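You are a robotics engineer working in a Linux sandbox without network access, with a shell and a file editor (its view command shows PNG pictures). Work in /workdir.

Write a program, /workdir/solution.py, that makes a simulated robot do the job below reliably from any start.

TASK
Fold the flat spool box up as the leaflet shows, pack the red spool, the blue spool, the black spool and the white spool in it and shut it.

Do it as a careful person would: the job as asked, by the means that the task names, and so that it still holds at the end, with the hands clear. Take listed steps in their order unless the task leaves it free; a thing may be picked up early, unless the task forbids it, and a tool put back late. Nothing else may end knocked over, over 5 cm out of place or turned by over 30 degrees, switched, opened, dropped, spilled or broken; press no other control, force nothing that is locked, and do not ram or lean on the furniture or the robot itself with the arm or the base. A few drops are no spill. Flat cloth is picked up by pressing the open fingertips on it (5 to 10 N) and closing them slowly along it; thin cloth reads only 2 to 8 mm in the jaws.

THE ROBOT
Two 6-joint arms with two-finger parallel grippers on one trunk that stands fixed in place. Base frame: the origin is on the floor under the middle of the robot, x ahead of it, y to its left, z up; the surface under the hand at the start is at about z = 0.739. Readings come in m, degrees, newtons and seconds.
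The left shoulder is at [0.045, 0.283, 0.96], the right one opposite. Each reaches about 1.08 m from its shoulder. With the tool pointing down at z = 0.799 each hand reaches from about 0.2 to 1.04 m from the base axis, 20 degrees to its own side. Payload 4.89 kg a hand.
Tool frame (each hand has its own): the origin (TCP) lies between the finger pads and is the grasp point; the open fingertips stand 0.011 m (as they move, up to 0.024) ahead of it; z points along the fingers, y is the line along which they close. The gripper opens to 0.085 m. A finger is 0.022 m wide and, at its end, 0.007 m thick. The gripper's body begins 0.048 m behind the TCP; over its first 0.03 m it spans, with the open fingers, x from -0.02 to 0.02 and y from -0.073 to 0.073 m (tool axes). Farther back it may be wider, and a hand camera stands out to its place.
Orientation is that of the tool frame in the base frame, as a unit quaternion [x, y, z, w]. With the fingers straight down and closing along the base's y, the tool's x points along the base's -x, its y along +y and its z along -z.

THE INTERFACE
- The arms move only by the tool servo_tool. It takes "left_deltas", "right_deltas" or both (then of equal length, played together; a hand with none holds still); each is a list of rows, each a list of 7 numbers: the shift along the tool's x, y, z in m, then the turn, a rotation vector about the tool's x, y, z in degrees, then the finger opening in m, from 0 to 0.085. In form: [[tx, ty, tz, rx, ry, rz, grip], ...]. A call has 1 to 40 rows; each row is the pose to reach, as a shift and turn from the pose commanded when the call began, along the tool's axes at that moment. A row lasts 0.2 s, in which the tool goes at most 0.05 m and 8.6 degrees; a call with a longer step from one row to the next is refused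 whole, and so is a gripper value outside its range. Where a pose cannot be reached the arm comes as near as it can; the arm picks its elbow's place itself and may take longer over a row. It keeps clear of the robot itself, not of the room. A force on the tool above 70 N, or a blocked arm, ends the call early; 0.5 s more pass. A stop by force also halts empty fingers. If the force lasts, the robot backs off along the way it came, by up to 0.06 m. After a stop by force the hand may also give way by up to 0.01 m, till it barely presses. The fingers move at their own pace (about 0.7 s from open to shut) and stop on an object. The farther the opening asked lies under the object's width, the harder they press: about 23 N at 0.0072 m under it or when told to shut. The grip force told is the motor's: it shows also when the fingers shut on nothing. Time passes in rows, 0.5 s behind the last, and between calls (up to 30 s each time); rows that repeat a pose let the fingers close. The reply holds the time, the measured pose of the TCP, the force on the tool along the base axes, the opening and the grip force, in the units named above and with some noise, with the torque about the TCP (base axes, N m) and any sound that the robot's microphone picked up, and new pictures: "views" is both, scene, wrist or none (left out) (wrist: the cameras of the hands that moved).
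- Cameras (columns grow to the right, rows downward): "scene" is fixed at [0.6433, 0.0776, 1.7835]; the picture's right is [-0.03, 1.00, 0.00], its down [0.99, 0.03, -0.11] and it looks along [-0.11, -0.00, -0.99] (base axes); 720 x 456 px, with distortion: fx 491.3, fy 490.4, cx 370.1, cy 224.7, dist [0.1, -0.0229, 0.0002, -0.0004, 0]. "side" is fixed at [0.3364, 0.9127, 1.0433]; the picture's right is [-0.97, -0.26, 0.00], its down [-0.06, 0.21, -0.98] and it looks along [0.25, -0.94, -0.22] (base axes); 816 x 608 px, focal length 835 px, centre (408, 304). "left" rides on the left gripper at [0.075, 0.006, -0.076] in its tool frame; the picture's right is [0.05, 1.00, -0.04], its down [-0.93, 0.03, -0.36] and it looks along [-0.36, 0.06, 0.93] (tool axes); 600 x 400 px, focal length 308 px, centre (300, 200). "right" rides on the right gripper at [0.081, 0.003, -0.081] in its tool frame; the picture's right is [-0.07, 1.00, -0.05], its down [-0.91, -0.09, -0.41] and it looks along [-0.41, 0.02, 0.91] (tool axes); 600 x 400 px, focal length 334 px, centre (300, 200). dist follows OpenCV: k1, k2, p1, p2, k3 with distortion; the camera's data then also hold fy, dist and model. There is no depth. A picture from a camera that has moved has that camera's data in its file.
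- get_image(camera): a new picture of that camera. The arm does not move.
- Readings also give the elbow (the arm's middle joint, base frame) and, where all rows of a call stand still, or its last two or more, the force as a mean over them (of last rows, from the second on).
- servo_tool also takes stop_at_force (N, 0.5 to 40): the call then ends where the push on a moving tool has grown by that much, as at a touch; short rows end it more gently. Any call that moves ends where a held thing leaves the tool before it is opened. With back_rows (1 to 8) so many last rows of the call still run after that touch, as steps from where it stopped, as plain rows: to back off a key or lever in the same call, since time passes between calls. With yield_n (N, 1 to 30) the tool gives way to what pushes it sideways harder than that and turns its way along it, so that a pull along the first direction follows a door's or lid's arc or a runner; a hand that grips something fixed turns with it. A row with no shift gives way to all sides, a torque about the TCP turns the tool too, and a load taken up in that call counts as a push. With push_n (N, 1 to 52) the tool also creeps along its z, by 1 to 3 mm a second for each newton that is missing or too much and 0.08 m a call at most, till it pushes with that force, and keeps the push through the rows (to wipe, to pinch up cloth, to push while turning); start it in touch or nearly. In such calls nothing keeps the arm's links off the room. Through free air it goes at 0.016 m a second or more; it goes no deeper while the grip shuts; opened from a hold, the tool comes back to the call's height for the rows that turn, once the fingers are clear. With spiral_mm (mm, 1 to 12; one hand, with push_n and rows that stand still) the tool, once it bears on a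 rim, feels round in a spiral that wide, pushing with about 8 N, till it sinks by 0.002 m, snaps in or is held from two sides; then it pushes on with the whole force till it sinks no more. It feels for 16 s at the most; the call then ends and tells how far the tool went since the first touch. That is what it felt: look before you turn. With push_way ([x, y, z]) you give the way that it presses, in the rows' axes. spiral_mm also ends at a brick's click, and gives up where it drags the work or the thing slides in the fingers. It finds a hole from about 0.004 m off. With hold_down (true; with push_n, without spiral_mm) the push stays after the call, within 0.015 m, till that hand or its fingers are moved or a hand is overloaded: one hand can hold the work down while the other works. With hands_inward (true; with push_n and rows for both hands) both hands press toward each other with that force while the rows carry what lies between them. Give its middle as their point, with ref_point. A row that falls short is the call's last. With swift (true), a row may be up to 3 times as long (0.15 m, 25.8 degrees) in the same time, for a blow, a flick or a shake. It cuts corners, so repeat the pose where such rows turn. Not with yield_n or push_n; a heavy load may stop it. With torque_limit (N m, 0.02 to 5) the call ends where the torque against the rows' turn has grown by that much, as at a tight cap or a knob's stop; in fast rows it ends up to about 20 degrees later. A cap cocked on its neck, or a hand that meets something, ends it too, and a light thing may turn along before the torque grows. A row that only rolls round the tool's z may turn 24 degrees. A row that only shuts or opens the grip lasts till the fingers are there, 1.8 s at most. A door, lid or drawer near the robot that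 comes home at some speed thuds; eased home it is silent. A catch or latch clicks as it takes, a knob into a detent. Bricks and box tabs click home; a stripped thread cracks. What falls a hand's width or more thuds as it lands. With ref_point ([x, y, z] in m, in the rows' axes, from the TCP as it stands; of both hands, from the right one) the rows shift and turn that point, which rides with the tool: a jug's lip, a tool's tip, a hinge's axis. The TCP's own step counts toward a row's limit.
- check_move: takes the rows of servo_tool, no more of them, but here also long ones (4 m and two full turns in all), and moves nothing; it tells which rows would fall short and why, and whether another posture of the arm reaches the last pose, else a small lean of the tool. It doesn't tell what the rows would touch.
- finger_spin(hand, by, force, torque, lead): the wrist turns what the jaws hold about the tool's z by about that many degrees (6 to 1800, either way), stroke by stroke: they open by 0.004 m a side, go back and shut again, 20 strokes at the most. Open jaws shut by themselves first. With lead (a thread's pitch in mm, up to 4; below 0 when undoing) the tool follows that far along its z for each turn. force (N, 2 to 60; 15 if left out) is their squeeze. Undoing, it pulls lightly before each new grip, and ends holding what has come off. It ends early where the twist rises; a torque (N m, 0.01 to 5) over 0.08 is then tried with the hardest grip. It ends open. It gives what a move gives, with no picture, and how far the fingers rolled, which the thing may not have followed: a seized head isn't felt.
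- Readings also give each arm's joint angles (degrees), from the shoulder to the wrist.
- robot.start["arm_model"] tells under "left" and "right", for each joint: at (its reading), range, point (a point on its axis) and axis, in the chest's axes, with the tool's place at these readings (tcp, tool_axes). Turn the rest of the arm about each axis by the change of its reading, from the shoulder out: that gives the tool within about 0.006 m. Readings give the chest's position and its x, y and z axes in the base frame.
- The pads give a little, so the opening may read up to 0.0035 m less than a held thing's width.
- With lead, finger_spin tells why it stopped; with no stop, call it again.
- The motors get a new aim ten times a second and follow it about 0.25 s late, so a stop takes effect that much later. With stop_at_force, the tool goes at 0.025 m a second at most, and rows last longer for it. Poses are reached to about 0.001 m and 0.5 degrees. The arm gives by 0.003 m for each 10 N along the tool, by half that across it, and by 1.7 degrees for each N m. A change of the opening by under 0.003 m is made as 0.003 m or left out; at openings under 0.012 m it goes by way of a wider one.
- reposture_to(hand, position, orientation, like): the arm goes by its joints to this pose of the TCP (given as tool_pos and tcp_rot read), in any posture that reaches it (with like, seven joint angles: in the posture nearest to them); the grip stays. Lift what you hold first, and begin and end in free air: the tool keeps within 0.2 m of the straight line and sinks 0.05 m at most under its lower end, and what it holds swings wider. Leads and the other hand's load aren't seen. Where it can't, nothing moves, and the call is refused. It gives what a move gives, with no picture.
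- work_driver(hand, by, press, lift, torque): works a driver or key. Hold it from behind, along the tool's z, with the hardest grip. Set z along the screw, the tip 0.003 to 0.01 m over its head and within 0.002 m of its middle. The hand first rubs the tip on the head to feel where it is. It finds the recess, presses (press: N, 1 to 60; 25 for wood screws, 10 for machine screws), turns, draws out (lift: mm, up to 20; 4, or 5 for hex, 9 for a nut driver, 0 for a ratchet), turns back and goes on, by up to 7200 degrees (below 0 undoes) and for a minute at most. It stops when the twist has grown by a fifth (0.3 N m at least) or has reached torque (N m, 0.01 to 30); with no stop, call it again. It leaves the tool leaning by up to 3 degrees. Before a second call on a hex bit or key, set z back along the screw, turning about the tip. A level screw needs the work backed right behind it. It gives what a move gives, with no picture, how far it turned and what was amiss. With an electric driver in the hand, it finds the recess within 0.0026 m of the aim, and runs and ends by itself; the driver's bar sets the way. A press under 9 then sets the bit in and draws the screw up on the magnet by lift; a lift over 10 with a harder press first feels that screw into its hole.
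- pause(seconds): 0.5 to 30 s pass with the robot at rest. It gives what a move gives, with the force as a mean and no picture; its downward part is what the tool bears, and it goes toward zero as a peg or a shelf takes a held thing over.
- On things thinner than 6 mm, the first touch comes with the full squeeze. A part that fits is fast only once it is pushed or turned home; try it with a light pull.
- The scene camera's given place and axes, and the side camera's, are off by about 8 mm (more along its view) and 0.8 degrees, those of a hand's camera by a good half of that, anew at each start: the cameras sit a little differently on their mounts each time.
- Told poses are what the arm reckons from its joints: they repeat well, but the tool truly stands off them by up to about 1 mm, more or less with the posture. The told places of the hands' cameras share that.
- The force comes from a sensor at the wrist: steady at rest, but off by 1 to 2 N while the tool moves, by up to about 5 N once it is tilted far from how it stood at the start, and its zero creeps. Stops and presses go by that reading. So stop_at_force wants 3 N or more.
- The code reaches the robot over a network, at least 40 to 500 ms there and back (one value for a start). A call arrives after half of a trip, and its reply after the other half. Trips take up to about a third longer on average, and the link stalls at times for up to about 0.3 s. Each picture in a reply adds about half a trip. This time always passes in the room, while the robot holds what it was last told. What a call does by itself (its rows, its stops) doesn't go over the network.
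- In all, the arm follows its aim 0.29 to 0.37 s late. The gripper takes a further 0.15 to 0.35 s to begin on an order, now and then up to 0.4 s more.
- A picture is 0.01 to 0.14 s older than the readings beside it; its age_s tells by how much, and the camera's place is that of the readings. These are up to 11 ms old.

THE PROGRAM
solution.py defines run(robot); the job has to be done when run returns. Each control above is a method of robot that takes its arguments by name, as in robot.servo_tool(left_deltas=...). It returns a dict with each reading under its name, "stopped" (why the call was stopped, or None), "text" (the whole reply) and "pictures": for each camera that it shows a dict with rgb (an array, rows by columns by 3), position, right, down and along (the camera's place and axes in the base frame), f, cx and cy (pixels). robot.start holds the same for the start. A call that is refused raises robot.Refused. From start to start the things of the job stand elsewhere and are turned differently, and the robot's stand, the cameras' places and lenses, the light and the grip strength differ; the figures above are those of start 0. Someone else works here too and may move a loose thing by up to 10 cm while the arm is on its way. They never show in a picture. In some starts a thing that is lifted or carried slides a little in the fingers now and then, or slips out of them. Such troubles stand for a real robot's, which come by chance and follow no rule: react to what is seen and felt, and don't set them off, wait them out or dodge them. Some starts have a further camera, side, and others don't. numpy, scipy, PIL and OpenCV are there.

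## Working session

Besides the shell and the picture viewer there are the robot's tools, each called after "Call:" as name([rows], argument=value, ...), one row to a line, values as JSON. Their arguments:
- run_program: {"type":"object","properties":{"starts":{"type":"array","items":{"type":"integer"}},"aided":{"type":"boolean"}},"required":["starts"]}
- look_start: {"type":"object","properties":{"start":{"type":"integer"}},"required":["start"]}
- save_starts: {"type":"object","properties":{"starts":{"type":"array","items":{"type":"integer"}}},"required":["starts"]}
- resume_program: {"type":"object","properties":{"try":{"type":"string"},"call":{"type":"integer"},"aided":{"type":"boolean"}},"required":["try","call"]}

Start 0 reads:
t: 0.0
left_tool_pos: [0.5092, 0.2359, 1.0769]
left_tcp_rot: [0.002, 1.0, -0.001, -0.001]
left_ft_force: [0.0, 0.0, 0.0]
left_ft_torque: [0.0, 0.0, 0.0]
left_opening: 0.0853
left_grip_force: 0.1
left_joint angles: [6.2, -2.7, 0.0, 102.3, 99.6, 89.9, 6.1]
left_elbow: [0.04, 0.4152, 1.3849]
right_tool_pos: [0.6258, -0.1552, 1.0742]
right_tcp_rot: [0.0, 1.0, 0.0, 0.0]
right_ft_force: [0.0, 0.0, 0.0]
right_ft_torque: [0.0, 0.0, 0.0]
right_opening: 0.0853
right_grip_force: 0.2
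right_joint angles: [12.7, 16.6, 0.0, 80.8, 97.4, 90.0, 12.7]
right_elbow: [0.1769, -0.3859, 1.3671]
chest position: [-0.0, -0.0001, 0.96]
chest axes: [[1.0, -0.0002, 0.0], [0.0002, 1.0, 0.0], [0.0, 0.0, 1.0]]
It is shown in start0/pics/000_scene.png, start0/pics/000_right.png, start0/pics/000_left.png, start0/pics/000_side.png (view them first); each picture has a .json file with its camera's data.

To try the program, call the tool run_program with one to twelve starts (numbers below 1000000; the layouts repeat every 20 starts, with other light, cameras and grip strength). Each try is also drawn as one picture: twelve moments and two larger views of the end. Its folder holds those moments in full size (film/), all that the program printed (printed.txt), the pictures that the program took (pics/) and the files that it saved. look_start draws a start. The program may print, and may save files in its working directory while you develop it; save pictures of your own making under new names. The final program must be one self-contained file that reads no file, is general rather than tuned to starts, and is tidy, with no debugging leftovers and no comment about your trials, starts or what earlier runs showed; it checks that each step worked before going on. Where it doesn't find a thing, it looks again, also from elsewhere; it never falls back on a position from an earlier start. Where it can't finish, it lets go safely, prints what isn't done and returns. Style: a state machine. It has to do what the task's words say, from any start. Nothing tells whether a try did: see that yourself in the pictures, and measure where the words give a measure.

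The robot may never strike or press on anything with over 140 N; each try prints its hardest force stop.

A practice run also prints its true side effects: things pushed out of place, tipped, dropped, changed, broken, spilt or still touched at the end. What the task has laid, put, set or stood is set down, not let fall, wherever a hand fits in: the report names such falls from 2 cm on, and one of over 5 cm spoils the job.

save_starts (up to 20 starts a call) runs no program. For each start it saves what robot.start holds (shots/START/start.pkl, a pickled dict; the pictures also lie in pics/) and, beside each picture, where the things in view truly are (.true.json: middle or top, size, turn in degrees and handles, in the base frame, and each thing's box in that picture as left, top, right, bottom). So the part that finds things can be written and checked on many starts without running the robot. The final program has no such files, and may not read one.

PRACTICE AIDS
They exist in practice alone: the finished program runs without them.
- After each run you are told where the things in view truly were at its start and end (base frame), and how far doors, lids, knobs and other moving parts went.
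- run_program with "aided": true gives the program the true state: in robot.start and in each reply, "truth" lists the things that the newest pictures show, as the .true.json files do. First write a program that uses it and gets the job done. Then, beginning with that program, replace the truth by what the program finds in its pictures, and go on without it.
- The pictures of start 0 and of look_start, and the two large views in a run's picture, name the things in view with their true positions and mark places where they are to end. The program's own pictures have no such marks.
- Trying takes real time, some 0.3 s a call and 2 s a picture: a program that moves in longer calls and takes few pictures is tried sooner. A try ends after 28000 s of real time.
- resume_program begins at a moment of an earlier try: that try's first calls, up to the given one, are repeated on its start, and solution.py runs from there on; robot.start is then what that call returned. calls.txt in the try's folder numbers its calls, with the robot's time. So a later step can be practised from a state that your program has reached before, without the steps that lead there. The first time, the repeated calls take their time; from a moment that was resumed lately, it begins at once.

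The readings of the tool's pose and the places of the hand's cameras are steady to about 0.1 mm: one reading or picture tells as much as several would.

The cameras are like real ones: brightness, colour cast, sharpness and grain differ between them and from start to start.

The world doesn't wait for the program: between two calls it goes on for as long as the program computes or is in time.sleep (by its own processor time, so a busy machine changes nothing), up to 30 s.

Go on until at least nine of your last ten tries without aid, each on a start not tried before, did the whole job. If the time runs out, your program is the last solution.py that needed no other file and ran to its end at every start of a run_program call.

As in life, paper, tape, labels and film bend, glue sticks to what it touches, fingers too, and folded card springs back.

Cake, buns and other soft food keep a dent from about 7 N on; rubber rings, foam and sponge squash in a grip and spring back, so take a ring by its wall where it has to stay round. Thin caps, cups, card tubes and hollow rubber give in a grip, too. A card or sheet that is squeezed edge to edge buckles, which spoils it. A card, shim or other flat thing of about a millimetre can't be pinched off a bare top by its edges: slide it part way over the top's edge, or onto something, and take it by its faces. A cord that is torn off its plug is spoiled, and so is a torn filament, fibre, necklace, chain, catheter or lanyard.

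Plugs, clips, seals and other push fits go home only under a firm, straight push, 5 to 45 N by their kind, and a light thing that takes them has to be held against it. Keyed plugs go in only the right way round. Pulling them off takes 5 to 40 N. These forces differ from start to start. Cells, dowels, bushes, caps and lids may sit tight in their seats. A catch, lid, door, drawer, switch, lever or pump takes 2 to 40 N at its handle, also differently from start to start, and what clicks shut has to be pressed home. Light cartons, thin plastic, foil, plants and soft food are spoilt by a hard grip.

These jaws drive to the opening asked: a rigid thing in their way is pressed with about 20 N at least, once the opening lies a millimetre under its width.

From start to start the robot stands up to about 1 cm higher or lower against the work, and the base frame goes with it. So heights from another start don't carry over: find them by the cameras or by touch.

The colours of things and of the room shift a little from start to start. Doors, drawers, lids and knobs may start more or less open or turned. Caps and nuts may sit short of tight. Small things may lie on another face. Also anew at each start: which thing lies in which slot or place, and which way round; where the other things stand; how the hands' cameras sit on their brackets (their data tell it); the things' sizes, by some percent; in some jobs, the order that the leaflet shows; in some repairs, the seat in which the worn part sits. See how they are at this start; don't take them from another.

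```bash
cd /workdir && ls -laR . | head -50 && cat start0/pics/*.json; nproc; free -g; python3 -V
```

```text
.:
total 16
drwxr-xr-x  4 agent agent 4096 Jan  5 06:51 .
drwxr-xr-x 22 root  root  4096 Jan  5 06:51 ..
drwxr-xr-x  2 agent agent 4096 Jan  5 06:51 pics
drwxr-xr-x  3 agent agent 4096 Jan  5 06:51 start0

./pics:
total 8
drwxr-xr-x 2 agent agent 4096 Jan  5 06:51 .
drwxr-xr-x 4 agent agent 4096 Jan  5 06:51 ..

./start0:
total 12
drwxr-xr-x 3 agent agent 4096 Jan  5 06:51 .
drwxr-xr-x 4 agent agent 4096 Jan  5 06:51 ..
drwxr-xr-x 2 agent agent 4096 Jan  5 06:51 pics

./start0/pics:
total 1776
drwxr-xr-x 2 agent agent   4096 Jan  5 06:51 .
drwxr-xr-x 3 agent agent   4096 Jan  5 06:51 ..
-rw-r--r-- 1 agent agent    197 Jan  1  1970 000_left.json
-rw-r--r-- 1 agent agent 327130 Jan  1  1970 000_left.png
-rw-r--r-- 1 agent agent    197 Jan  1  1970 000_right.json
-rw-r--r-- 1 agent agent 367863 Jan  1  1970 000_right.png
-rw-r--r-- 1 agent agent    274 Jan  1  1970 000_scene.json
-rw-r--r-- 1 agent agent 442838 Jan  1  1970 000_scene.png
-rw-r--r-- 1 agent agent    199 Jan  1  1970 000_side.json
-rw-r--r-- 1 agent agent 649477 Jan  1  1970 000_side.png
{"position": [0.4346, 0.2426, 1.1539], "right": [-0.0419, 0.9982, 0.0428], "down": [0.9332, 0.0239, 0.3584], "along": [0.3568, 0.055, -0.9326], "f": 308.2, "cx": 300.0, "cy": 200.0, "age_s": 0.137}{"position": [0.5441, -0.1527, 1.1553], "right": [0.0739, 0.996, 0.0501], "down": [0.909, -0.0879, 0.4074], "along": [0.4102, 0.0154, -0.9119], "f": 334.2, "cx": 300.0, "cy": 200.0, "age_s": 0.115}{"position": [0.6433, 0.0776, 1.7835], "right": [-0.0321, 0.9995, 0.0], "down": [0.9939, 0.0319, -0.1053], "along": [-0.1052, -0.0034, -0.9944], "f": 491.3, "cx": 370.1, "cy": 224.7, "fy": 490.4, "dist": [0.1, -0.0229, 0.0002, -0.0004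, 0], "model": "radial", "age_s": 0.136}{"position": [0.3364, 0.9127, 1.0433], "right": [-0.9658, -0.2592, 0.0], "down": [-0.0568, 0.2118, -0.9757], "along": [0.2529, -0.9423, -0.2193], "f": 835.2, "cx": 408.0, "cy": 304.0, "age_s": 0.128}2
               total        used        free      shared  buff/cache   available
Mem:               3           0           3           0           0           3
Swap:              0           0           0
Python 3.13.15
```

View /workdir/start0/pics/000_scene.png

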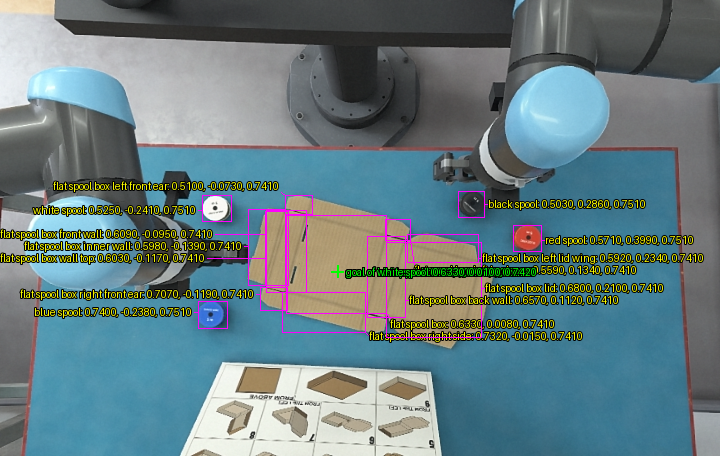

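View /workdir/start0/pics/000_right.png

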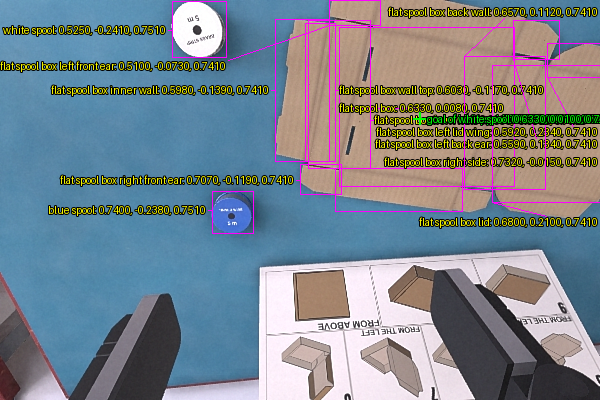

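View /workdir/start0/pics/000_left.png

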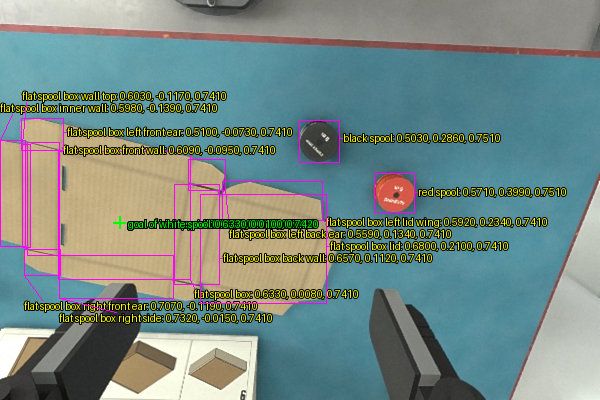

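View /workdir/start0/pics/000_side.png

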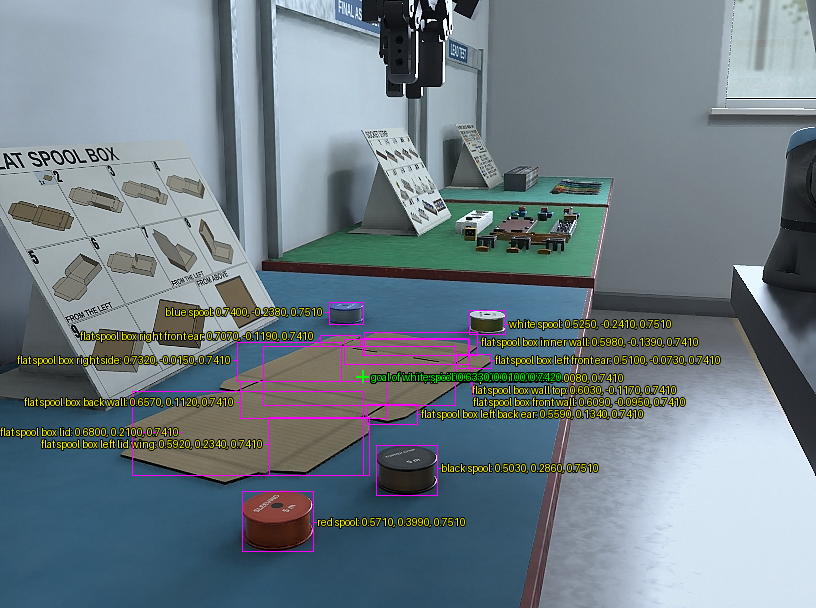

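Call:
save_starts(starts=[0,1,2,3,4,5,6,7,8,9,10,11,12,13,14,15,16,17,18,19])

```text
shots/0: start.pkl, pics/000_scene.true.json, pics/000_right.true.json, pics/000_left.true.json, pics/000_side.true.json
shots/1: start.pkl, pics/000_scene.true.json, pics/000_right.true.json, pics/000_left.true.json, pics/000_side.true.json
shots/2: start.pkl, pics/000_scene.true.json, pics/000_right.true.json, pics/000_left.true.json, pics/000_side.true.json
shots/3: start.pkl, pics/000_scene.true.json, pics/000_right.true.json, pics/000_left.true.json, pics/000_side.true.json
shots/4: start.pkl, pics/000_scene.true.json, pics/000_right.true.json, pics/000_left.true.json, pics/000_side.true.json
shots/5: start.pkl, pics/000_scene.true.json, pics/000_right.true.json, pics/000_left.true.json, pics/000_side.true.json
shots/6: start.pkl, pics/000_scene.true.json, pics/000_right.true.json, pics/000_left.true.json, pics/000_side.true.json
shots/7: start.pkl, pics/000_scene.true.json, pics/000_right.true.json, pics/000_left.true.json, pics/000_side.true.json
shots/8: start.pkl, pics/000_scene.true.json, pics/000_right.true.json, pics/000_left.true.json, pics/000_side.true.json
shots/9: start.pkl, pics/000_scene.true.json, pics/000_right.true.json, pics/000_left.true.json, pics/000_side.true.json
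shots/10: start.pkl, pics/000_scene.true.json, pics/000_right.true.json, pics/000_left.true.json, pics/000_side.true.json
shots/11: start.pkl, pics/000_scene.true.json, pics/000_right.true.json, pics/000_left.true.json, pics/000_side.true.json
shots/12: start.pkl, pics/000_scene.true.json, pics/000_right.true.json, pics/000_left.true.json, pics/000_side.true.json
shots/13: start.pkl, pics/000_scene.true.json, pics/000_right.true.json, pics/000_left.true.json, pics/000_side.true.json
shots/14: start.pkl, pics/000_scene.true.json, pics/000_right.true.json, pics/000_left.true.json, pics/000_side.true.json
shots/15: start.pkl, pics/000_scene.true.json, pics/000_right.true.json, pics/000_left.true.json, pics/000_side.true.json
shots/16: start.pkl, pics/000_scene.true.json, pics/000_right.true.json, pics/000_left.true.json, pics/000_side.true.json
shots/17: start.pkl, pics/000_scene.true.json, pics/000_right.true.json, pics/000_left.true.json, pics/000_side.true.json
shots/18: start.pkl, pics/000_scene.true.json, pics/000_right.true.json, pics/000_left.true.json, pics/000_side.true.json
shots/19: start.pkl, pics/000_scene.true.json, pics/000_right.true.json, pics/000_left.true.json, pics/000_side.true.json
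```

```bash
cd /workdir && ls -R . | head -50
```

```text
.:
pics
shots
start0

./pics:

./shots:
0
1
10
11
12
13
14
15
16
17
18
19
2
3
4
5
6
7
8
9

./shots/0:
pics
start.pkl

./shots/0/pics:
000_left.json
000_left.png
000_left.true.json
000_right.json
000_right.png
000_right.true.json
000_scene.json
000_scene.png
000_scene.true.json
000_side.json
000_side.png
000_side.true.json

./shots/1:
pics
start.pkl
```

```bash
cd /workdir && cat shots/0/pics/000_scene.true.json; echo; python3 -c "
import pickle
d=pickle.load(open('shots/0/start.pkl','rb'))
for k,v in d.items():
    if k=='pictures':
        for c,p in v.items(): print(c,{a:(b if a!='rgb' else b.shape) for a,b in p.items()})
    else: print(k,v)
"; pip list 2>/dev/null
```

```text
{"time_s": 0.0, "things": [{"name": "flat spool box", "centre": [0.633, 0.008, 0.741], "size": [0.163, 0.173, 0.003], "yaw": -13.0, "tilt": 0, "foot_top_z": [0.739, 0.742], "box": [286, 215, 386, 313]}, {"name": "red spool", "centre": [0.571, 0.399, 0.751], "size": [0.051, 0.051, 0.023], "yaw": -99.0, "tilt": 0, "foot_top_z": [0.739, 0.762], "box": [513, 225, 541, 251]}, {"name": "flat spool box inside", "top": [0.633, 0.01, 0.742], "size": [0.136, 0.136], "yaw": -13.0}, {"name": "blue spool", "centre": [0.74, -0.238, 0.751], "size": [0.051, 0.051, 0.023], "yaw": 87.0, "tilt": 0, "foot_top_z": [0.739, 0.762], "box": [198, 301, 227, 328]}, {"name": "black spool", "centre": [0.503, 0.286, 0.751], "size": [0.051, 0.051, 0.023], "yaw": -131.0, "tilt": 0, "foot_top_z": [0.739, 0.762], "box": [458, 191, 484, 217]}, {"name": "white spool", "centre": [0.525, -0.241, 0.751], "size": [0.051, 0.051, 0.023], "yaw": -79.0, "tilt": 0, "foot_top_z": [0.739, 0.762], "box": [202, 195, 231, 221]}, {"name": "flat spool box inner wall", "centre": [0.598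, -0.139, 0.741], "handles": [[0.596, -0.15, 0.741]], "moves": "turns", "axis": [-0.97, 0.23, 0.0], "pivot": [0.603, -0.12, 0.741], "now": 0.0, "shut_open": [90.0, 0.0], "box": [248, 209, 285, 285]}, {"name": "flat spool box wall top", "centre": [0.603, -0.117, 0.741], "moves": "turns", "axis": [-0.97, 0.23, 0.0], "pivot": [0.604, -0.114, 0.741], "now": 0.0, "shut_open": [90.0, 0.0], "box": [265, 211, 288, 285]}, {"name": "flat spool box front wall", "centre": [0.609, -0.095, 0.741], "moves": "turns", "axis": [-0.97, 0.23, 0.0], "pivot": [0.613, -0.076, 0.741], "now": -0.0, "shut_open": [90.0, 0.0], "box": [266, 210, 306, 292]}, {"name": "flat spool box right front ear", "centre": [0.707, -0.119, 0.741], "handles": [[0.698, -0.136, 0.741]], "moves": "turns", "axis": [-0.97, 0.23, 0.0], "pivot": [0.713, -0.096, 0.741], "now": 0.0, "shut_open": [90.0, 0.0], "box": [260, 287, 287, 310]}, {"name": "flat spool box left lid wing", "centre": [0.592, 0.234, 0.741], "handles": [[0.586, 0.244, 0.741]], "moves": "turns", "axis": [0.23, 0.97, 0.0], "pivot": [0.605, 0.228, 0.741], "now": 0.0, "shut_open": [90.0, 0.0], "box": [407, 234, 478, 262]}, {"name": "flat spool box left back ear", "centre": [0.559, 0.134, 0.741], "handles": [[0.571, 0.148, 0.741]], "moves": "turns", "axis": [0.97, -0.23, 0.0], "pivot": [0.553, 0.113, 0.741], "now": 0.0, "shut_open": [90.0, 0.0], "box": [385, 219, 410, 240]}, {"name": "flat spool box left front ear", "centre": [0.51, -0.073, 0.741], "handles": [[0.514, -0.093, 0.741]], "moves": "turns", "axis": [-0.97, 0.23, 0.0], "pivot": [0.515, -0.049, 0.741], "now": 0.0, "shut_open": [90.0, 0.0], "box": [285, 195, 312, 214]}, {"name": "flat spool box right side", "centre": [0.732, -0.015, 0.741], "moves": "turns", "axis": [-0.23, -0.97, 0.0], "pivot": [0.712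, -0.01, 0.741], "now": 0.0, "shut_open": [90.0, 0.0], "box": [282, 292, 365, 332]}, {"name": "flat spool box lid", "centre": [0.68, 0.21, 0.741], "moves": "turns", "axis": [0.97, -0.23, 0.0], "pivot": [0.662, 0.131, 0.741], "now": 0.0, "shut_open": [90.0, 0.0], "box": [386, 242, 481, 337]}, {"name": "flat spool box back wall", "centre": [0.657, 0.112, 0.741], "moves": "turns", "axis": [0.97, -0.23, 0.0], "pivot": [0.653, 0.093, 0.741], "now": -0.0, "shut_open": [90.0, 0.0], "box": [367, 236, 405, 317]}]}
stopped None
text t: 0.0
left_tool_pos: [0.5092, 0.2359, 1.0769]
left_tcp_rot: [0.002, 1.0, -0.001, -0.001]
left_ft_force: [0.0, 0.0, 0.0]
left_ft_torque: [0.0, 0.0, 0.0]
left_opening: 0.0853
left_grip_force: 0.1
left_joint angles: [6.2, -2.7, 0.0, 102.3, 99.6, 89.9, 6.1]
left_elbow: [0.04, 0.4152, 1.3849]
right_tool_pos: [0.6258, -0.1552, 1.0742]
right_tcp_rot: [0.0, 1.0, 0.0, 0.0]
right_ft_force: [0.0, 0.0, 0.0]
right_ft_torque: [0.0, 0.0, 0.0]
right_opening: 0.0853
right_grip_force: 0.2
right_joint angles: [12.7, 16.6, 0.0, 80.8, 97.4, 90.0, 12.7]
right_elbow: [0.1769, -0.3859, 1.3671]
chest position: [-0.0, -0.0001, 0.96]
chest axes: [[1.0, -0.0002, 0.0], [0.0002, 1.0, 0.0], [0.0, 0.0, 1.0]]
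t 0.0
left_tool_pos [0.5092, 0.2359, 1.0769]
left_tcp_rot [0.002, 1.0, -0.001, -0.001]
left_ft_force [0.0, 0.0, 0.0]
left_ft_torque [0.0, 0.0, 0.0]
left_opening 0.0853
left_grip_force 0.1
left_joint angles [6.2, -2.7, 0.0, 102.3, 99.6, 89.9, 6.1]
left_elbow [0.04, 0.4152, 1.3849]
right_tool_pos [0.6258, -0.1552, 1.0742]
right_tcp_rot [0.0, 1.0, 0.0, 0.0]
right_ft_force [0.0, 0.0, 0.0]
right_ft_torque [0.0, 0.0, 0.0]
right_opening 0.0853
right_grip_force 0.2
right_joint angles [12.7, 16.6, 0.0, 80.8, 97.4, 90.0, 12.7]
right_elbow [0.1769, -0.3859, 1.3671]
chest position [-0.0, -0.0001, 0.96]
chest axes [[1.0, -0.0002, 0.0], [0.0002, 1.0, 0.0], [0.0, 0.0, 1.0]]
scene {'position': array([0.6433, 0.0776, 1.7835]), 'right': array([-0.0321,  0.9995,  0.    ]), 'down': array([ 0.9939,  0.0319, -0.1053]), 'along': array([-0.1052, -0.0034, -0.9944]), 'f': 491.3, 'cx': 370.1, 'cy': 224.7, 'fy': 490.4, 'dist': array([ 0.1   , -0.0229,  0.0002, -0.0004,  0.    ]), 'model': 'radial', 'age_s': 0.136, 'rgb': (456, 720, 3)}
right {'position': array([ 0.5441, -0.1527,  1.1553]), 'right': array([0.0739, 0.996 , 0.0501]), 'down': array([ 0.909 , -0.0879,  0.4074]), 'along': array([ 0.4102,  0.0154, -0.9119]), 'f': 334.2, 'cx': 300.0, 'cy': 200.0, 'age_s': 0.115, 'rgb': (400, 600, 3)}
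left {'position': array([0.4346, 0.2426, 1.1539]), 'right': array([-0.0419,  0.9982,  0.0428]), 'down': array([0.9332, 0.0239, 0.3584]), 'along': array([ 0.3568,  0.055 , -0.9326]), 'f': 308.2, 'cx': 300.0, 'cy': 200.0, 'age_s': 0.137, 'rgb': (400, 600, 3)}
side {'position': array([0.3364, 0.9127, 1.0433]), 'right': array([-0.9658, -0.2592,  0.    ]), 'down': array([-0.0568,  0.2118, -0.9757]), 'along': array([ 0.2529, -0.9423, -0.2193]), 'f': 835.2, 'cx': 408.0, 'cy': 304.0, 'age_s': 0.128, 'rgb': (608, 816, 3)}
arm_model {'left': {'at': [6.22, -2.68, 0.0, 102.3, 99.58, 89.93, 6.07], 'range': [[-170.0, 170.0], [-95.0, 112.0], [0.0, 0.0], [2.0, 164.0], [-66.0, 273.0], [-170.0, 170.0], [-175.0, 175.0]], 'point': [[0.06, 0.42, 0.0], [0.045, 0.2828, 0.0], [0.045, 0.2828, 0.0], [0.0395, 0.4152, 0.4245], [0.4237, 0.3733, 0.359], [0.41, 0.247, 0.359], [0.5093, 0.2361, 0.2589]], 'axis': [[0.0, 0.0, -1.0], [0.1084, 0.9941, 0.0], [0.0, 0.0, 0.0], [0.1084, 0.9941, 0.0], [-0.1084, -0.9941, 0.0], [0.9941, -0.1084, -0.0009], [0.001, 0.0012, 1.0]], 'slides': [False, False, False, False, False, False, False], 'tcp': [0.5091, 0.2359, 0.1168], 'tool_axes': [[-1.0, 0.0026, 0.001], [0.0026, 1.0, -0.0012], [-0.001, -0.0012, -1.0]]}, 'right': {'at': [12.69, 16.62, 0.0, 80.85, 97.45, 89.99, 12.7], 'range': [[-170.0, 170.0], [-95.0, 112.0], [0.0, 0.0], [2.0, 164.0], [-66.0, 273.0], [-170.0, 170.0], [-175.0, 175.0]], 'point': [[0.06, -0.42, 0.0], [0.0297, -0.2854, 0.0], [0.0297, -0.2854, 0.0], [0.177, -0.3865, 0.4073], [0.5562, -0.3011, 0.3563], [0.5283, -0.1772, 0.3563], [0.6258, -0.1552, 0.2563]], 'axis': [[0.0, 0.0, 1.0], [-0.2197, 0.9756, 0.0], [0.0, 0.0, 0.0], [-0.2197, 0.9756, 0.0], [0.2197, -0.9756, 0.0], [-0.9756, -0.2197, 0.0002], [-0.0002, 0.0001, -1.0]], 'slides': [False, False, False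, False, False, False, False], 'tcp': [0.6258, -0.1552, 0.1143], 'tool_axes': [[-1.0, 0.0002, 0.0002], [0.0002, 1.0, 0.0001], [-0.0002, 0.0001, -1.0]]}}
```

```bash
cd /workdir && mkdir -p dev && python3 -c "
from PIL import Image
for part in range(2):
    W=Image.new('RGB',(720*3,456*4))
    for i in range(10):
        im=Image.open(f'shots/{i+part*10}/pics/000_scene.png')
        W.paste(im,((i%3)*720,(i//3)*456))
    W.save(f'dev/m{part}.png')
"
```

```text
(no output)
```

View /workdir/dev/m0.png

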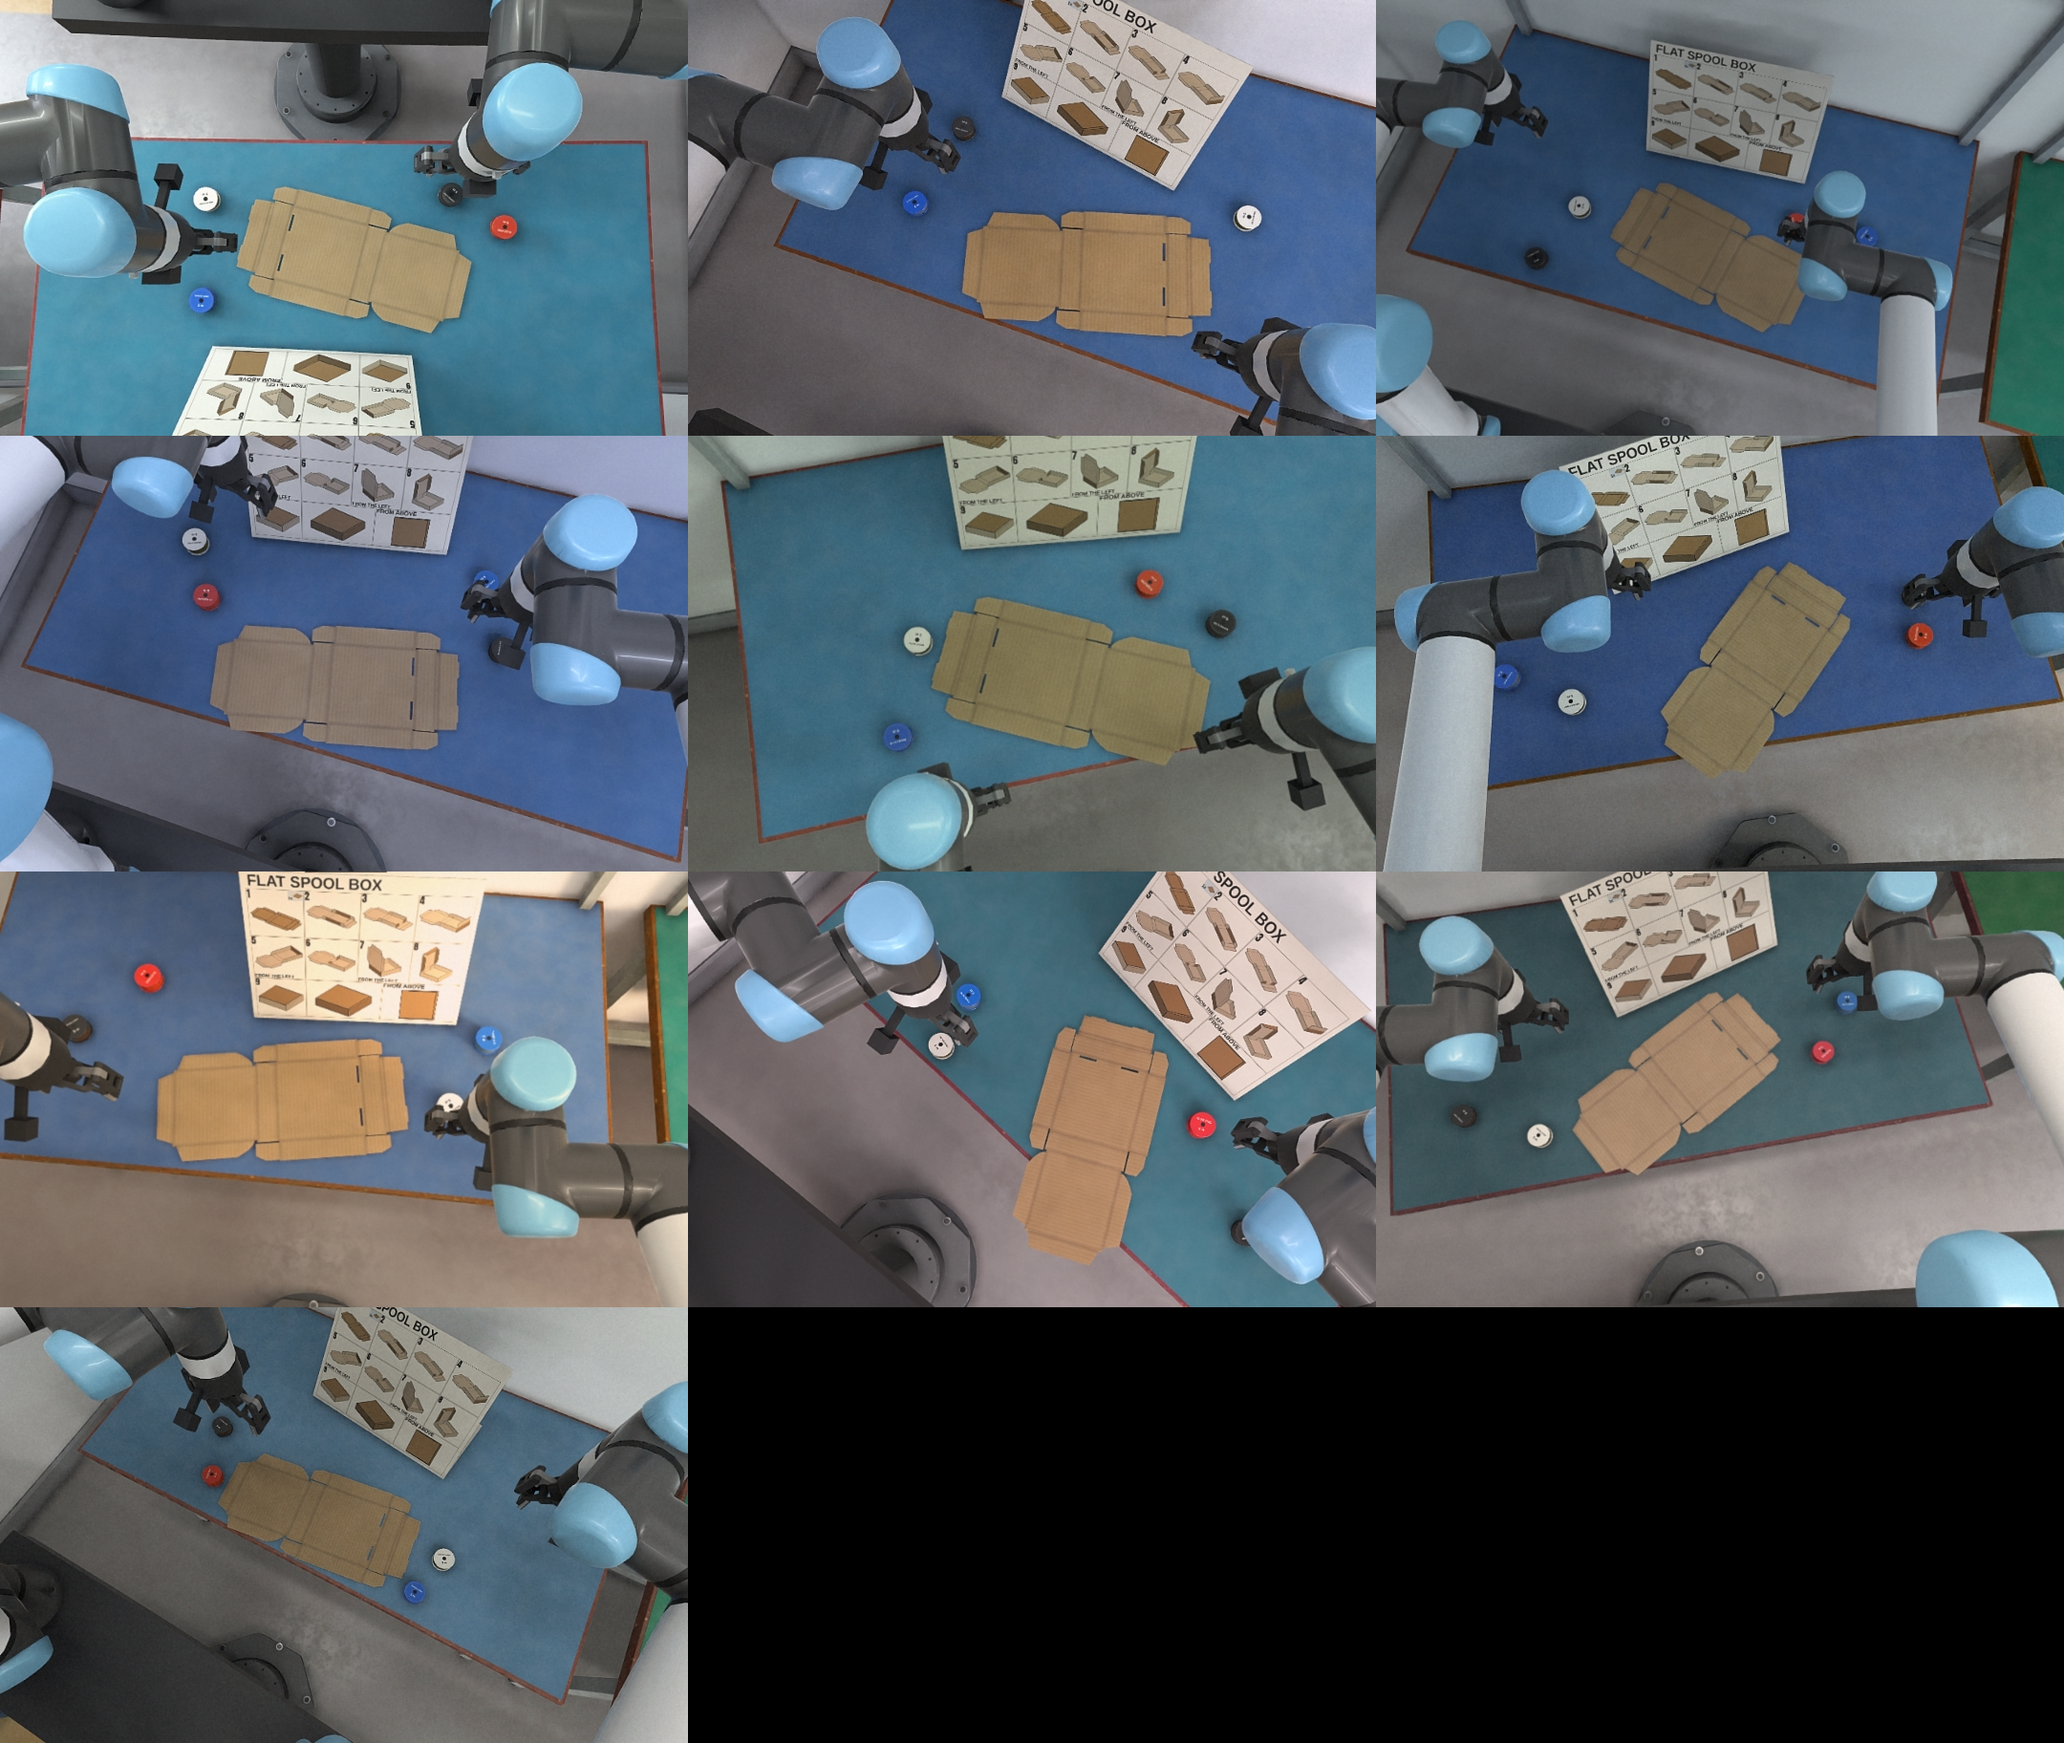

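View /workdir/dev/m1.png

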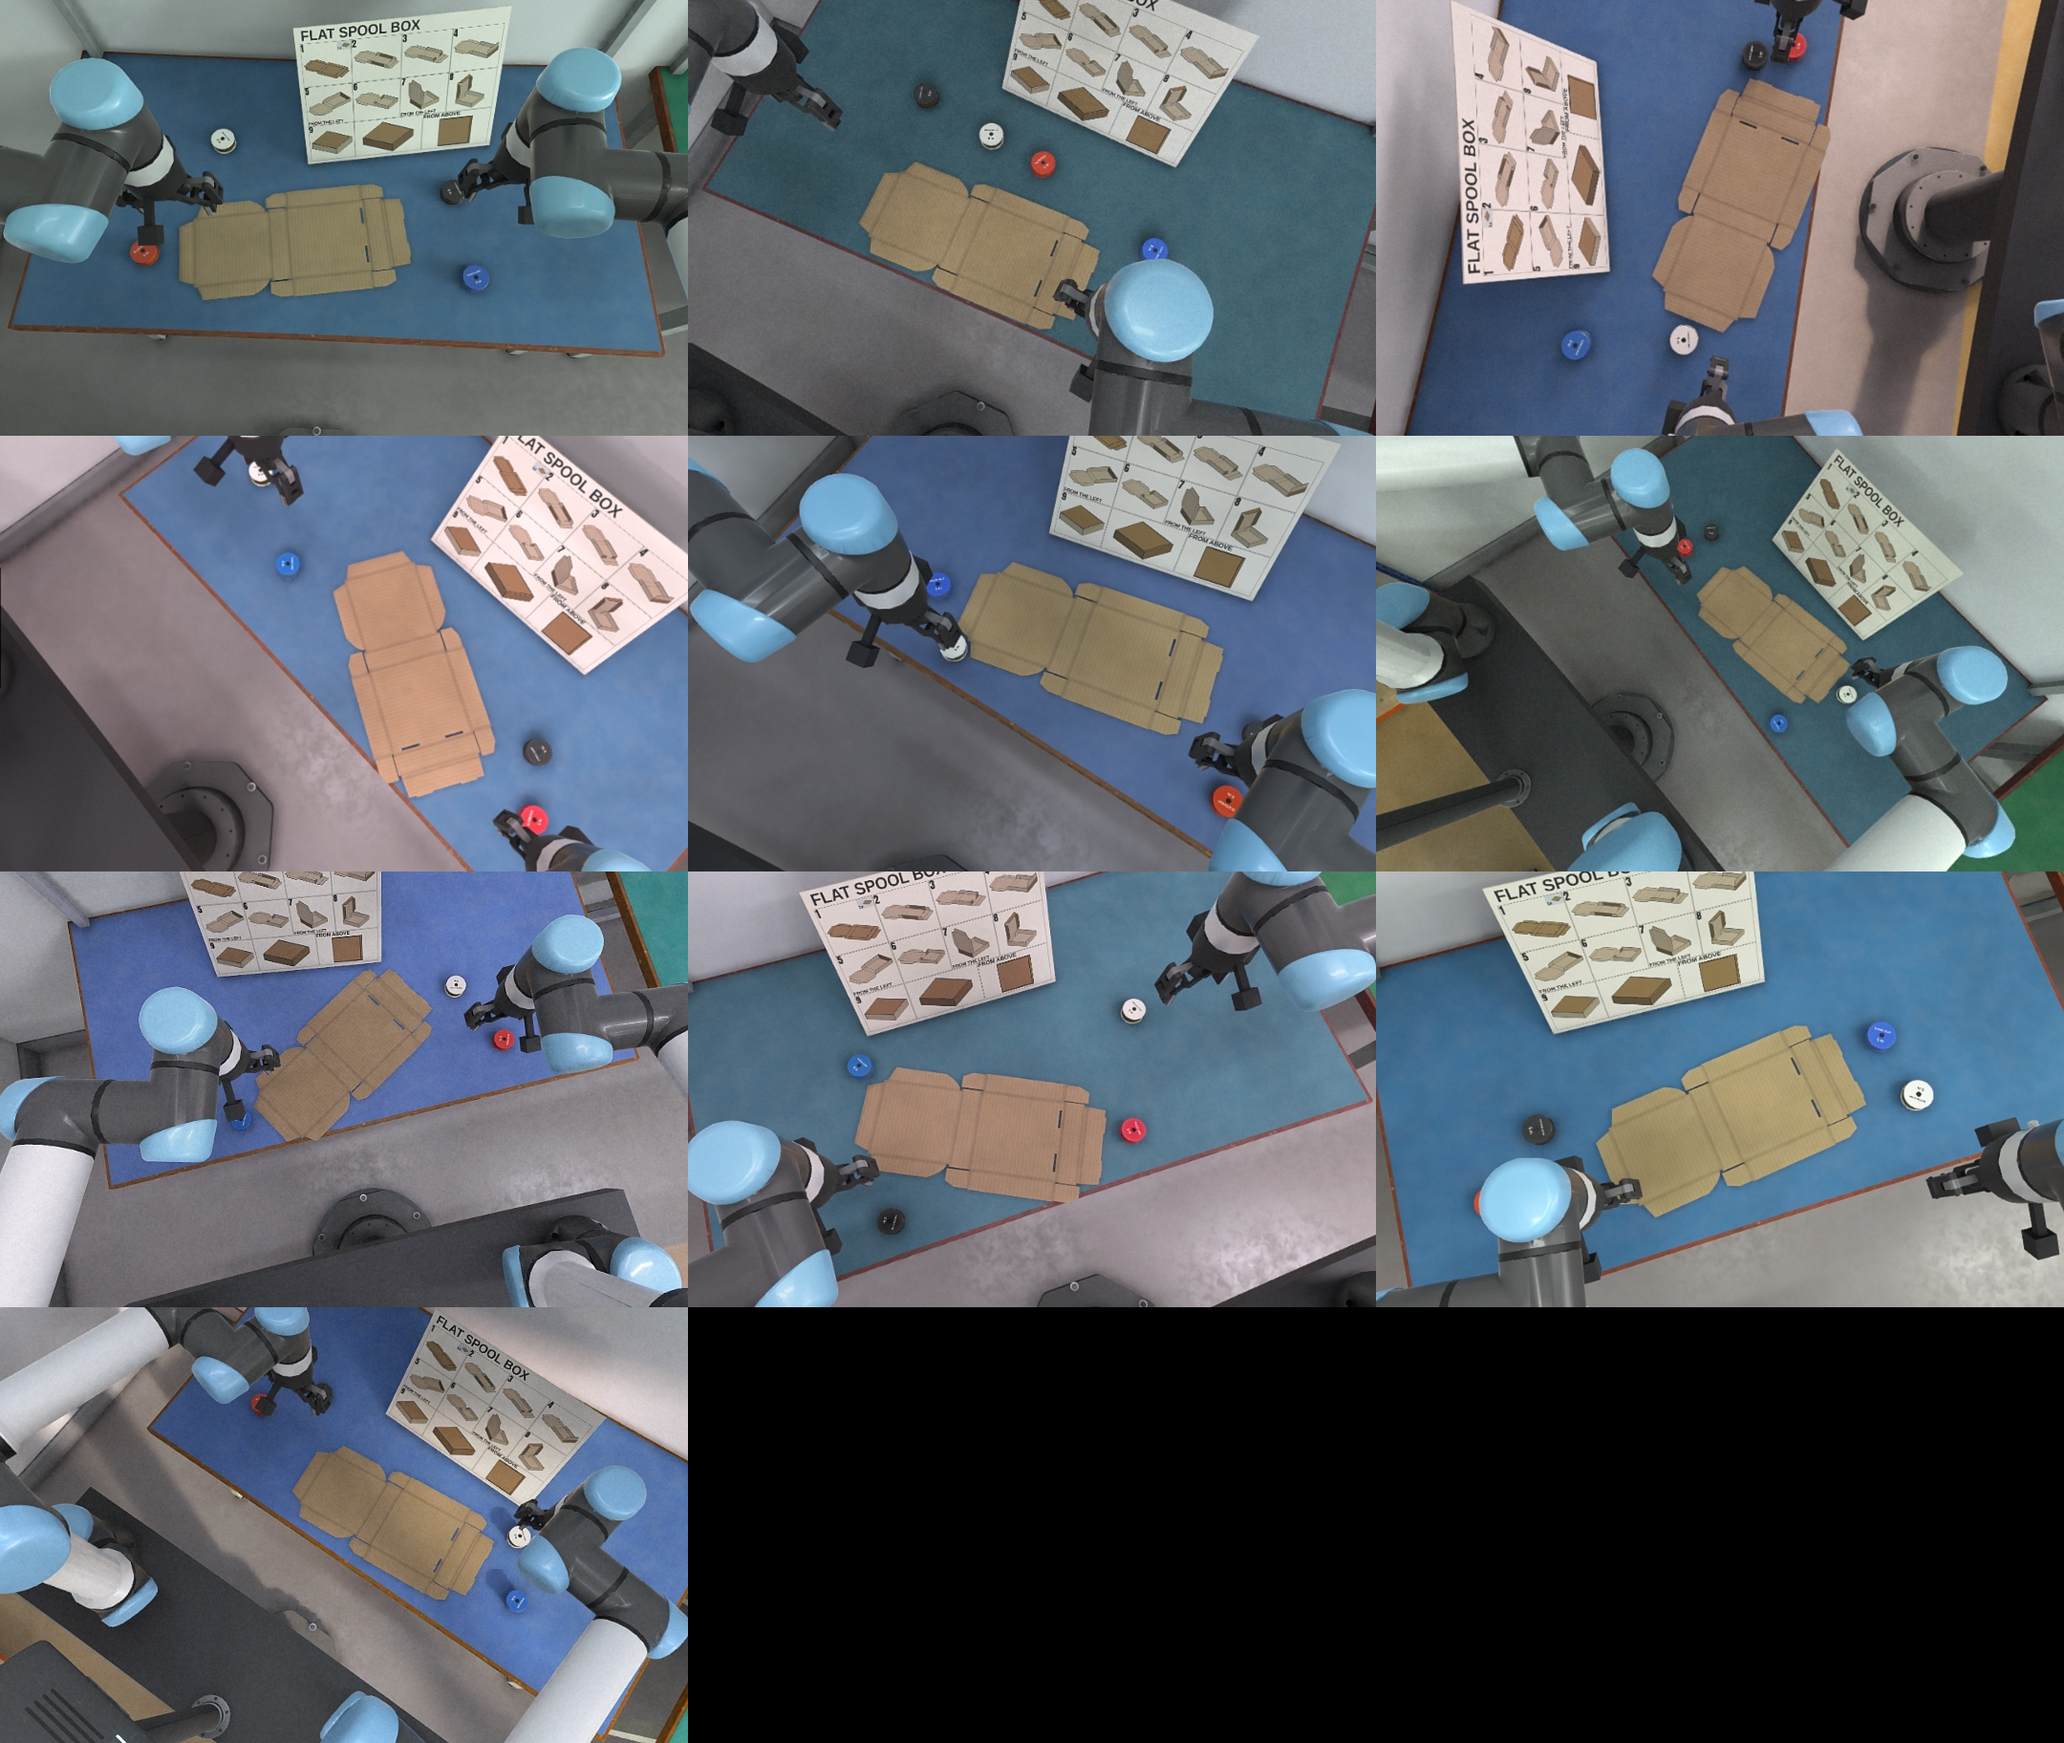

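```bash
cd /workdir && cat > dev/stats.py <<'E'
import json,glob,numpy as np,pickle
names=set()
for s in range(20):
    T={}
    for f in glob.glob(f'shots/{s}/pics/*.true.json'):
        for t in json.load(open(f))['things']: T[t['name']]=t
    names|=set(T)
    b=T['flat spool box']
    d=pickle.load(open(f'shots/{s}/start.pkl','rb'))
    print(s,b['centre'],b['size'],b['yaw'],b['foot_top_z'],T['flat spool box inside']['size'],[ (n[:3],T[n]['centre'][:2]) for n in T if n.endswith('spool')],[T[n]['size'] for n in T if n.endswith('spool')][:1], list(d['pictures']))
print(names)
E
python3 dev/stats.py
```

```text
0 [0.633, 0.008, 0.741] [0.163, 0.173, 0.003] -13.0 [0.739, 0.742] [0.136, 0.136] [('red', [0.571, 0.399]), ('blu', [0.74, -0.238]), ('bla', [0.503, 0.286]), ('whi', [0.525, -0.241])] [[0.051, 0.051, 0.023]] ['scene', 'right', 'left', 'side']
1 [0.712, -0.035, 0.746] [0.163, 0.173, 0.003] 22.0 [0.745, 0.748] [0.136, 0.136] [('red', [0.678, -0.382]), ('blu', [0.66, 0.407]), ('bla', [0.85, 0.394]), ('whi', [0.915, -0.216])] [[0.048, 0.048, 0.023]] ['scene', 'right', 'left', 'side']
2 [0.637, 0.029, 0.749] [0.163, 0.173, 0.003] 168.0 [0.747, 0.75] [0.136, 0.136] [('red', [0.757, -0.225]), ('blu', [0.772, -0.398]), ('bla', [0.494, 0.359]), ('whi', [0.647, 0.305])] [[0.051, 0.051, 0.026]] ['scene', 'right', 'left', 'side']
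3 [0.53, 0.004, 0.737] [0.163, 0.173, 0.003] 15.0 [0.735, 0.738] [0.136, 0.136] [('red', [0.594, 0.386]), ('blu', [0.809, -0.15]), ('bla', [0.681, -0.221]), ('whi', [0.702, 0.457])] [[0.05, 0.05, 0.026]] ['scene', 'right', 'left', 'side']
4 [0.733, 0.007, 0.736] [0.163, 0.173, 0.003] 148.0 [0.734, 0.737] [0.136, 0.136] [('red', [0.822, -0.252]), ('blu', [0.687, 0.267]), ('bla', [0.71, -0.35]), ('whi', [0.846, 0.189])] [[0.048, 0.048, 0.025]] ['scene', 'right', 'left', 'side']
5 [0.621, 0.051, 0.744] [0.163, 0.173, 0.003] 52.0 [0.742, 0.745] [0.136, 0.136] [('red', [0.614, -0.256]), ('blu', [0.558, 0.622]), ('bla', [0.706, -0.259]), ('whi', [0.499, 0.484])] [[0.051, 0.051, 0.023]] ['scene', 'right', 'left', 'side']
6 [0.648, 0.012, 0.736] [0.163, 0.173, 0.003] 11.0 [0.734, 0.737] [0.136, 0.136] [('red', [0.862, 0.397]), ('blu', [0.805, -0.314]), ('bla', [0.733, 0.516]), ('whi', [0.655, -0.246])] [[0.052, 0.052, 0.026]] ['scene', 'right', 'left', 'side']
7 [0.677, -0.178, 0.733] [0.163, 0.173, 0.003] 112.0 [0.732, 0.735] [0.136, 0.136] [('red', [0.758, -0.369]), ('blu', [0.685, 0.172]), ('bla', [0.638, -0.553]), ('whi', [0.566, 0.15])] [[0.05, 0.05, 0.025]] ['scene', 'right', 'left', 'side']
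8 [0.665, -0.031, 0.733] [0.163, 0.173, 0.003] 36.0 [0.732, 0.735] [0.136, 0.136] [('red', [0.662, -0.301]), ('blu', [0.778, -0.37]), ('bla', [0.573, 0.493]), ('whi', [0.518, 0.33])] [[0.047, 0.047, 0.023]] ['scene', 'right', 'left', 'side']
9 [0.565, -0.079, 0.744] [0.163, 0.173, 0.003] 9.0 [0.743, 0.746] [0.136, 0.136] [('red', [0.506, 0.275]), ('blu', [0.501, -0.298]), ('bla', [0.634, 0.337]), ('whi', [0.605, -0.322])] [[0.049, 0.049, 0.024]] ['scene', 'right', 'left', 'side']
10 [0.605, -0.076, 0.745] [0.163, 0.173, 0.003] 4.0 [0.744, 0.747] [0.136, 0.136] [('red', [0.582, 0.312]), ('blu', [0.504, -0.378]), ('bla', [0.702, -0.356]), ('whi', [0.849, 0.16])] [[0.053, 0.053, 0.023]] ['scene', 'right', 'left', 'side']
11 [0.61, 0.093, 0.745] [0.163, 0.173, 0.003] 6.0 [0.744, 0.747] [0.136, 0.136] [('red', [0.812, 0.125]), ('blu', [0.754, -0.163]), ('bla', [0.829, 0.429]), ('whi', [0.815, 0.254])] [[0.051, 0.051, 0.025]] ['scene', 'right', 'left', 'side']
12 [0.635, 0.108, 0.737] [0.163, 0.173, 0.003] -9.0 [0.736, 0.739] [0.136, 0.136] [('red', [0.616, -0.148]), ('blu', [0.889, 0.515]), ('bla', [0.684, -0.114]), ('whi', [0.693, 0.461])] [[0.052, 0.052, 0.024]] ['scene', 'right', 'left', 'side']
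13 [0.67, -0.162, 0.745] [0.163, 0.173, 0.003] -25.0 [0.744, 0.747] [0.136, 0.136] [('red', [0.679, -0.461]), ('blu', [0.652, 0.231]), ('bla', [0.774, -0.382]), ('whi', [0.744, 0.435])] [[0.049, 0.049, 0.023]] ['scene', 'right', 'left', 'side']
14 [0.742, -0.183, 0.744] [0.163, 0.173, 0.003] 5.0 [0.743, 0.746] [0.136, 0.136] [('red', [0.571, -0.437]), ('blu', [0.711, 0.199]), ('bla', [0.7, -0.451]), ('whi', [0.613, 0.112])] [[0.049, 0.049, 0.022]] ['scene', 'right', 'left', 'side']
15 [0.71, -0.219, 0.735] [0.163, 0.173, 0.003] 6.0 [0.734, 0.737] [0.136, 0.136] [('red', [0.691, 0.228]), ('blu', [0.526, -0.356]), ('bla', [0.788, 0.211]), ('whi', [0.727, -0.429])] [[0.048, 0.048, 0.025]] ['scene', 'right', 'left', 'side']
16 [0.649, -0.092, 0.738] [0.163, 0.173, 0.003] 32.0 [0.736, 0.739] [0.136, 0.136] [('red', [0.552, -0.421]), ('blu', [0.504, 0.242]), ('bla', [0.702, 0.29]), ('whi', [0.714, -0.344])] [[0.048, 0.048, 0.023]] ['scene', 'right', 'left', 'side']
17 [0.59, 0.014, 0.747] [0.163, 0.173, 0.003] -31.0 [0.745, 0.748] [0.136, 0.136] [('red', [0.508, -0.199]), ('blu', [0.845, 0.257]), ('bla', [0.528, 0.299]), ('whi', [0.741, -0.316])] [[0.048, 0.048, 0.023]] ['scene', 'right', 'left', 'side']
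18 [0.753, -0.084, 0.75] [0.163, 0.173, 0.003] 9.0 [0.748, 0.751] [0.136, 0.136] [('red', [0.71, 0.438]), ('blu', [0.819, -0.326]), ('bla', [0.815, 0.335]), ('whi', [0.693, -0.355])] [[0.054, 0.054, 0.024]] ['scene', 'right', 'left', 'side']
19 [0.522, -0.145, 0.75] [0.163, 0.173, 0.003] 5.0 [0.749, 0.752] [0.136, 0.136] [('red', [0.576, 0.366]), ('blu', [0.514, -0.421]), ('bla', [0.69, 0.256]), ('whi', [0.65, -0.348])] [[0.05, 0.05, 0.023]] ['scene', 'right', 'left', 'side']
{'black spool', 'flat spool box left front ear', 'flat spool box right back ear', 'flat spool box front wall', 'flat spool box left side', 'flat spool box left back ear', 'flat spool box right front ear', 'flat spool box inside', 'leaflet', 'white spool', 'flat spool box lid', 'flat spool box right lid wing', 'flat spool box wall top', 'blue spool', 'flat spool box right side', 'flat spool box lid flap', 'flat spool box back wall', 'red spool', 'flat spool box left lid wing', 'flat spool box', 'flat spool box inner wall'}
```

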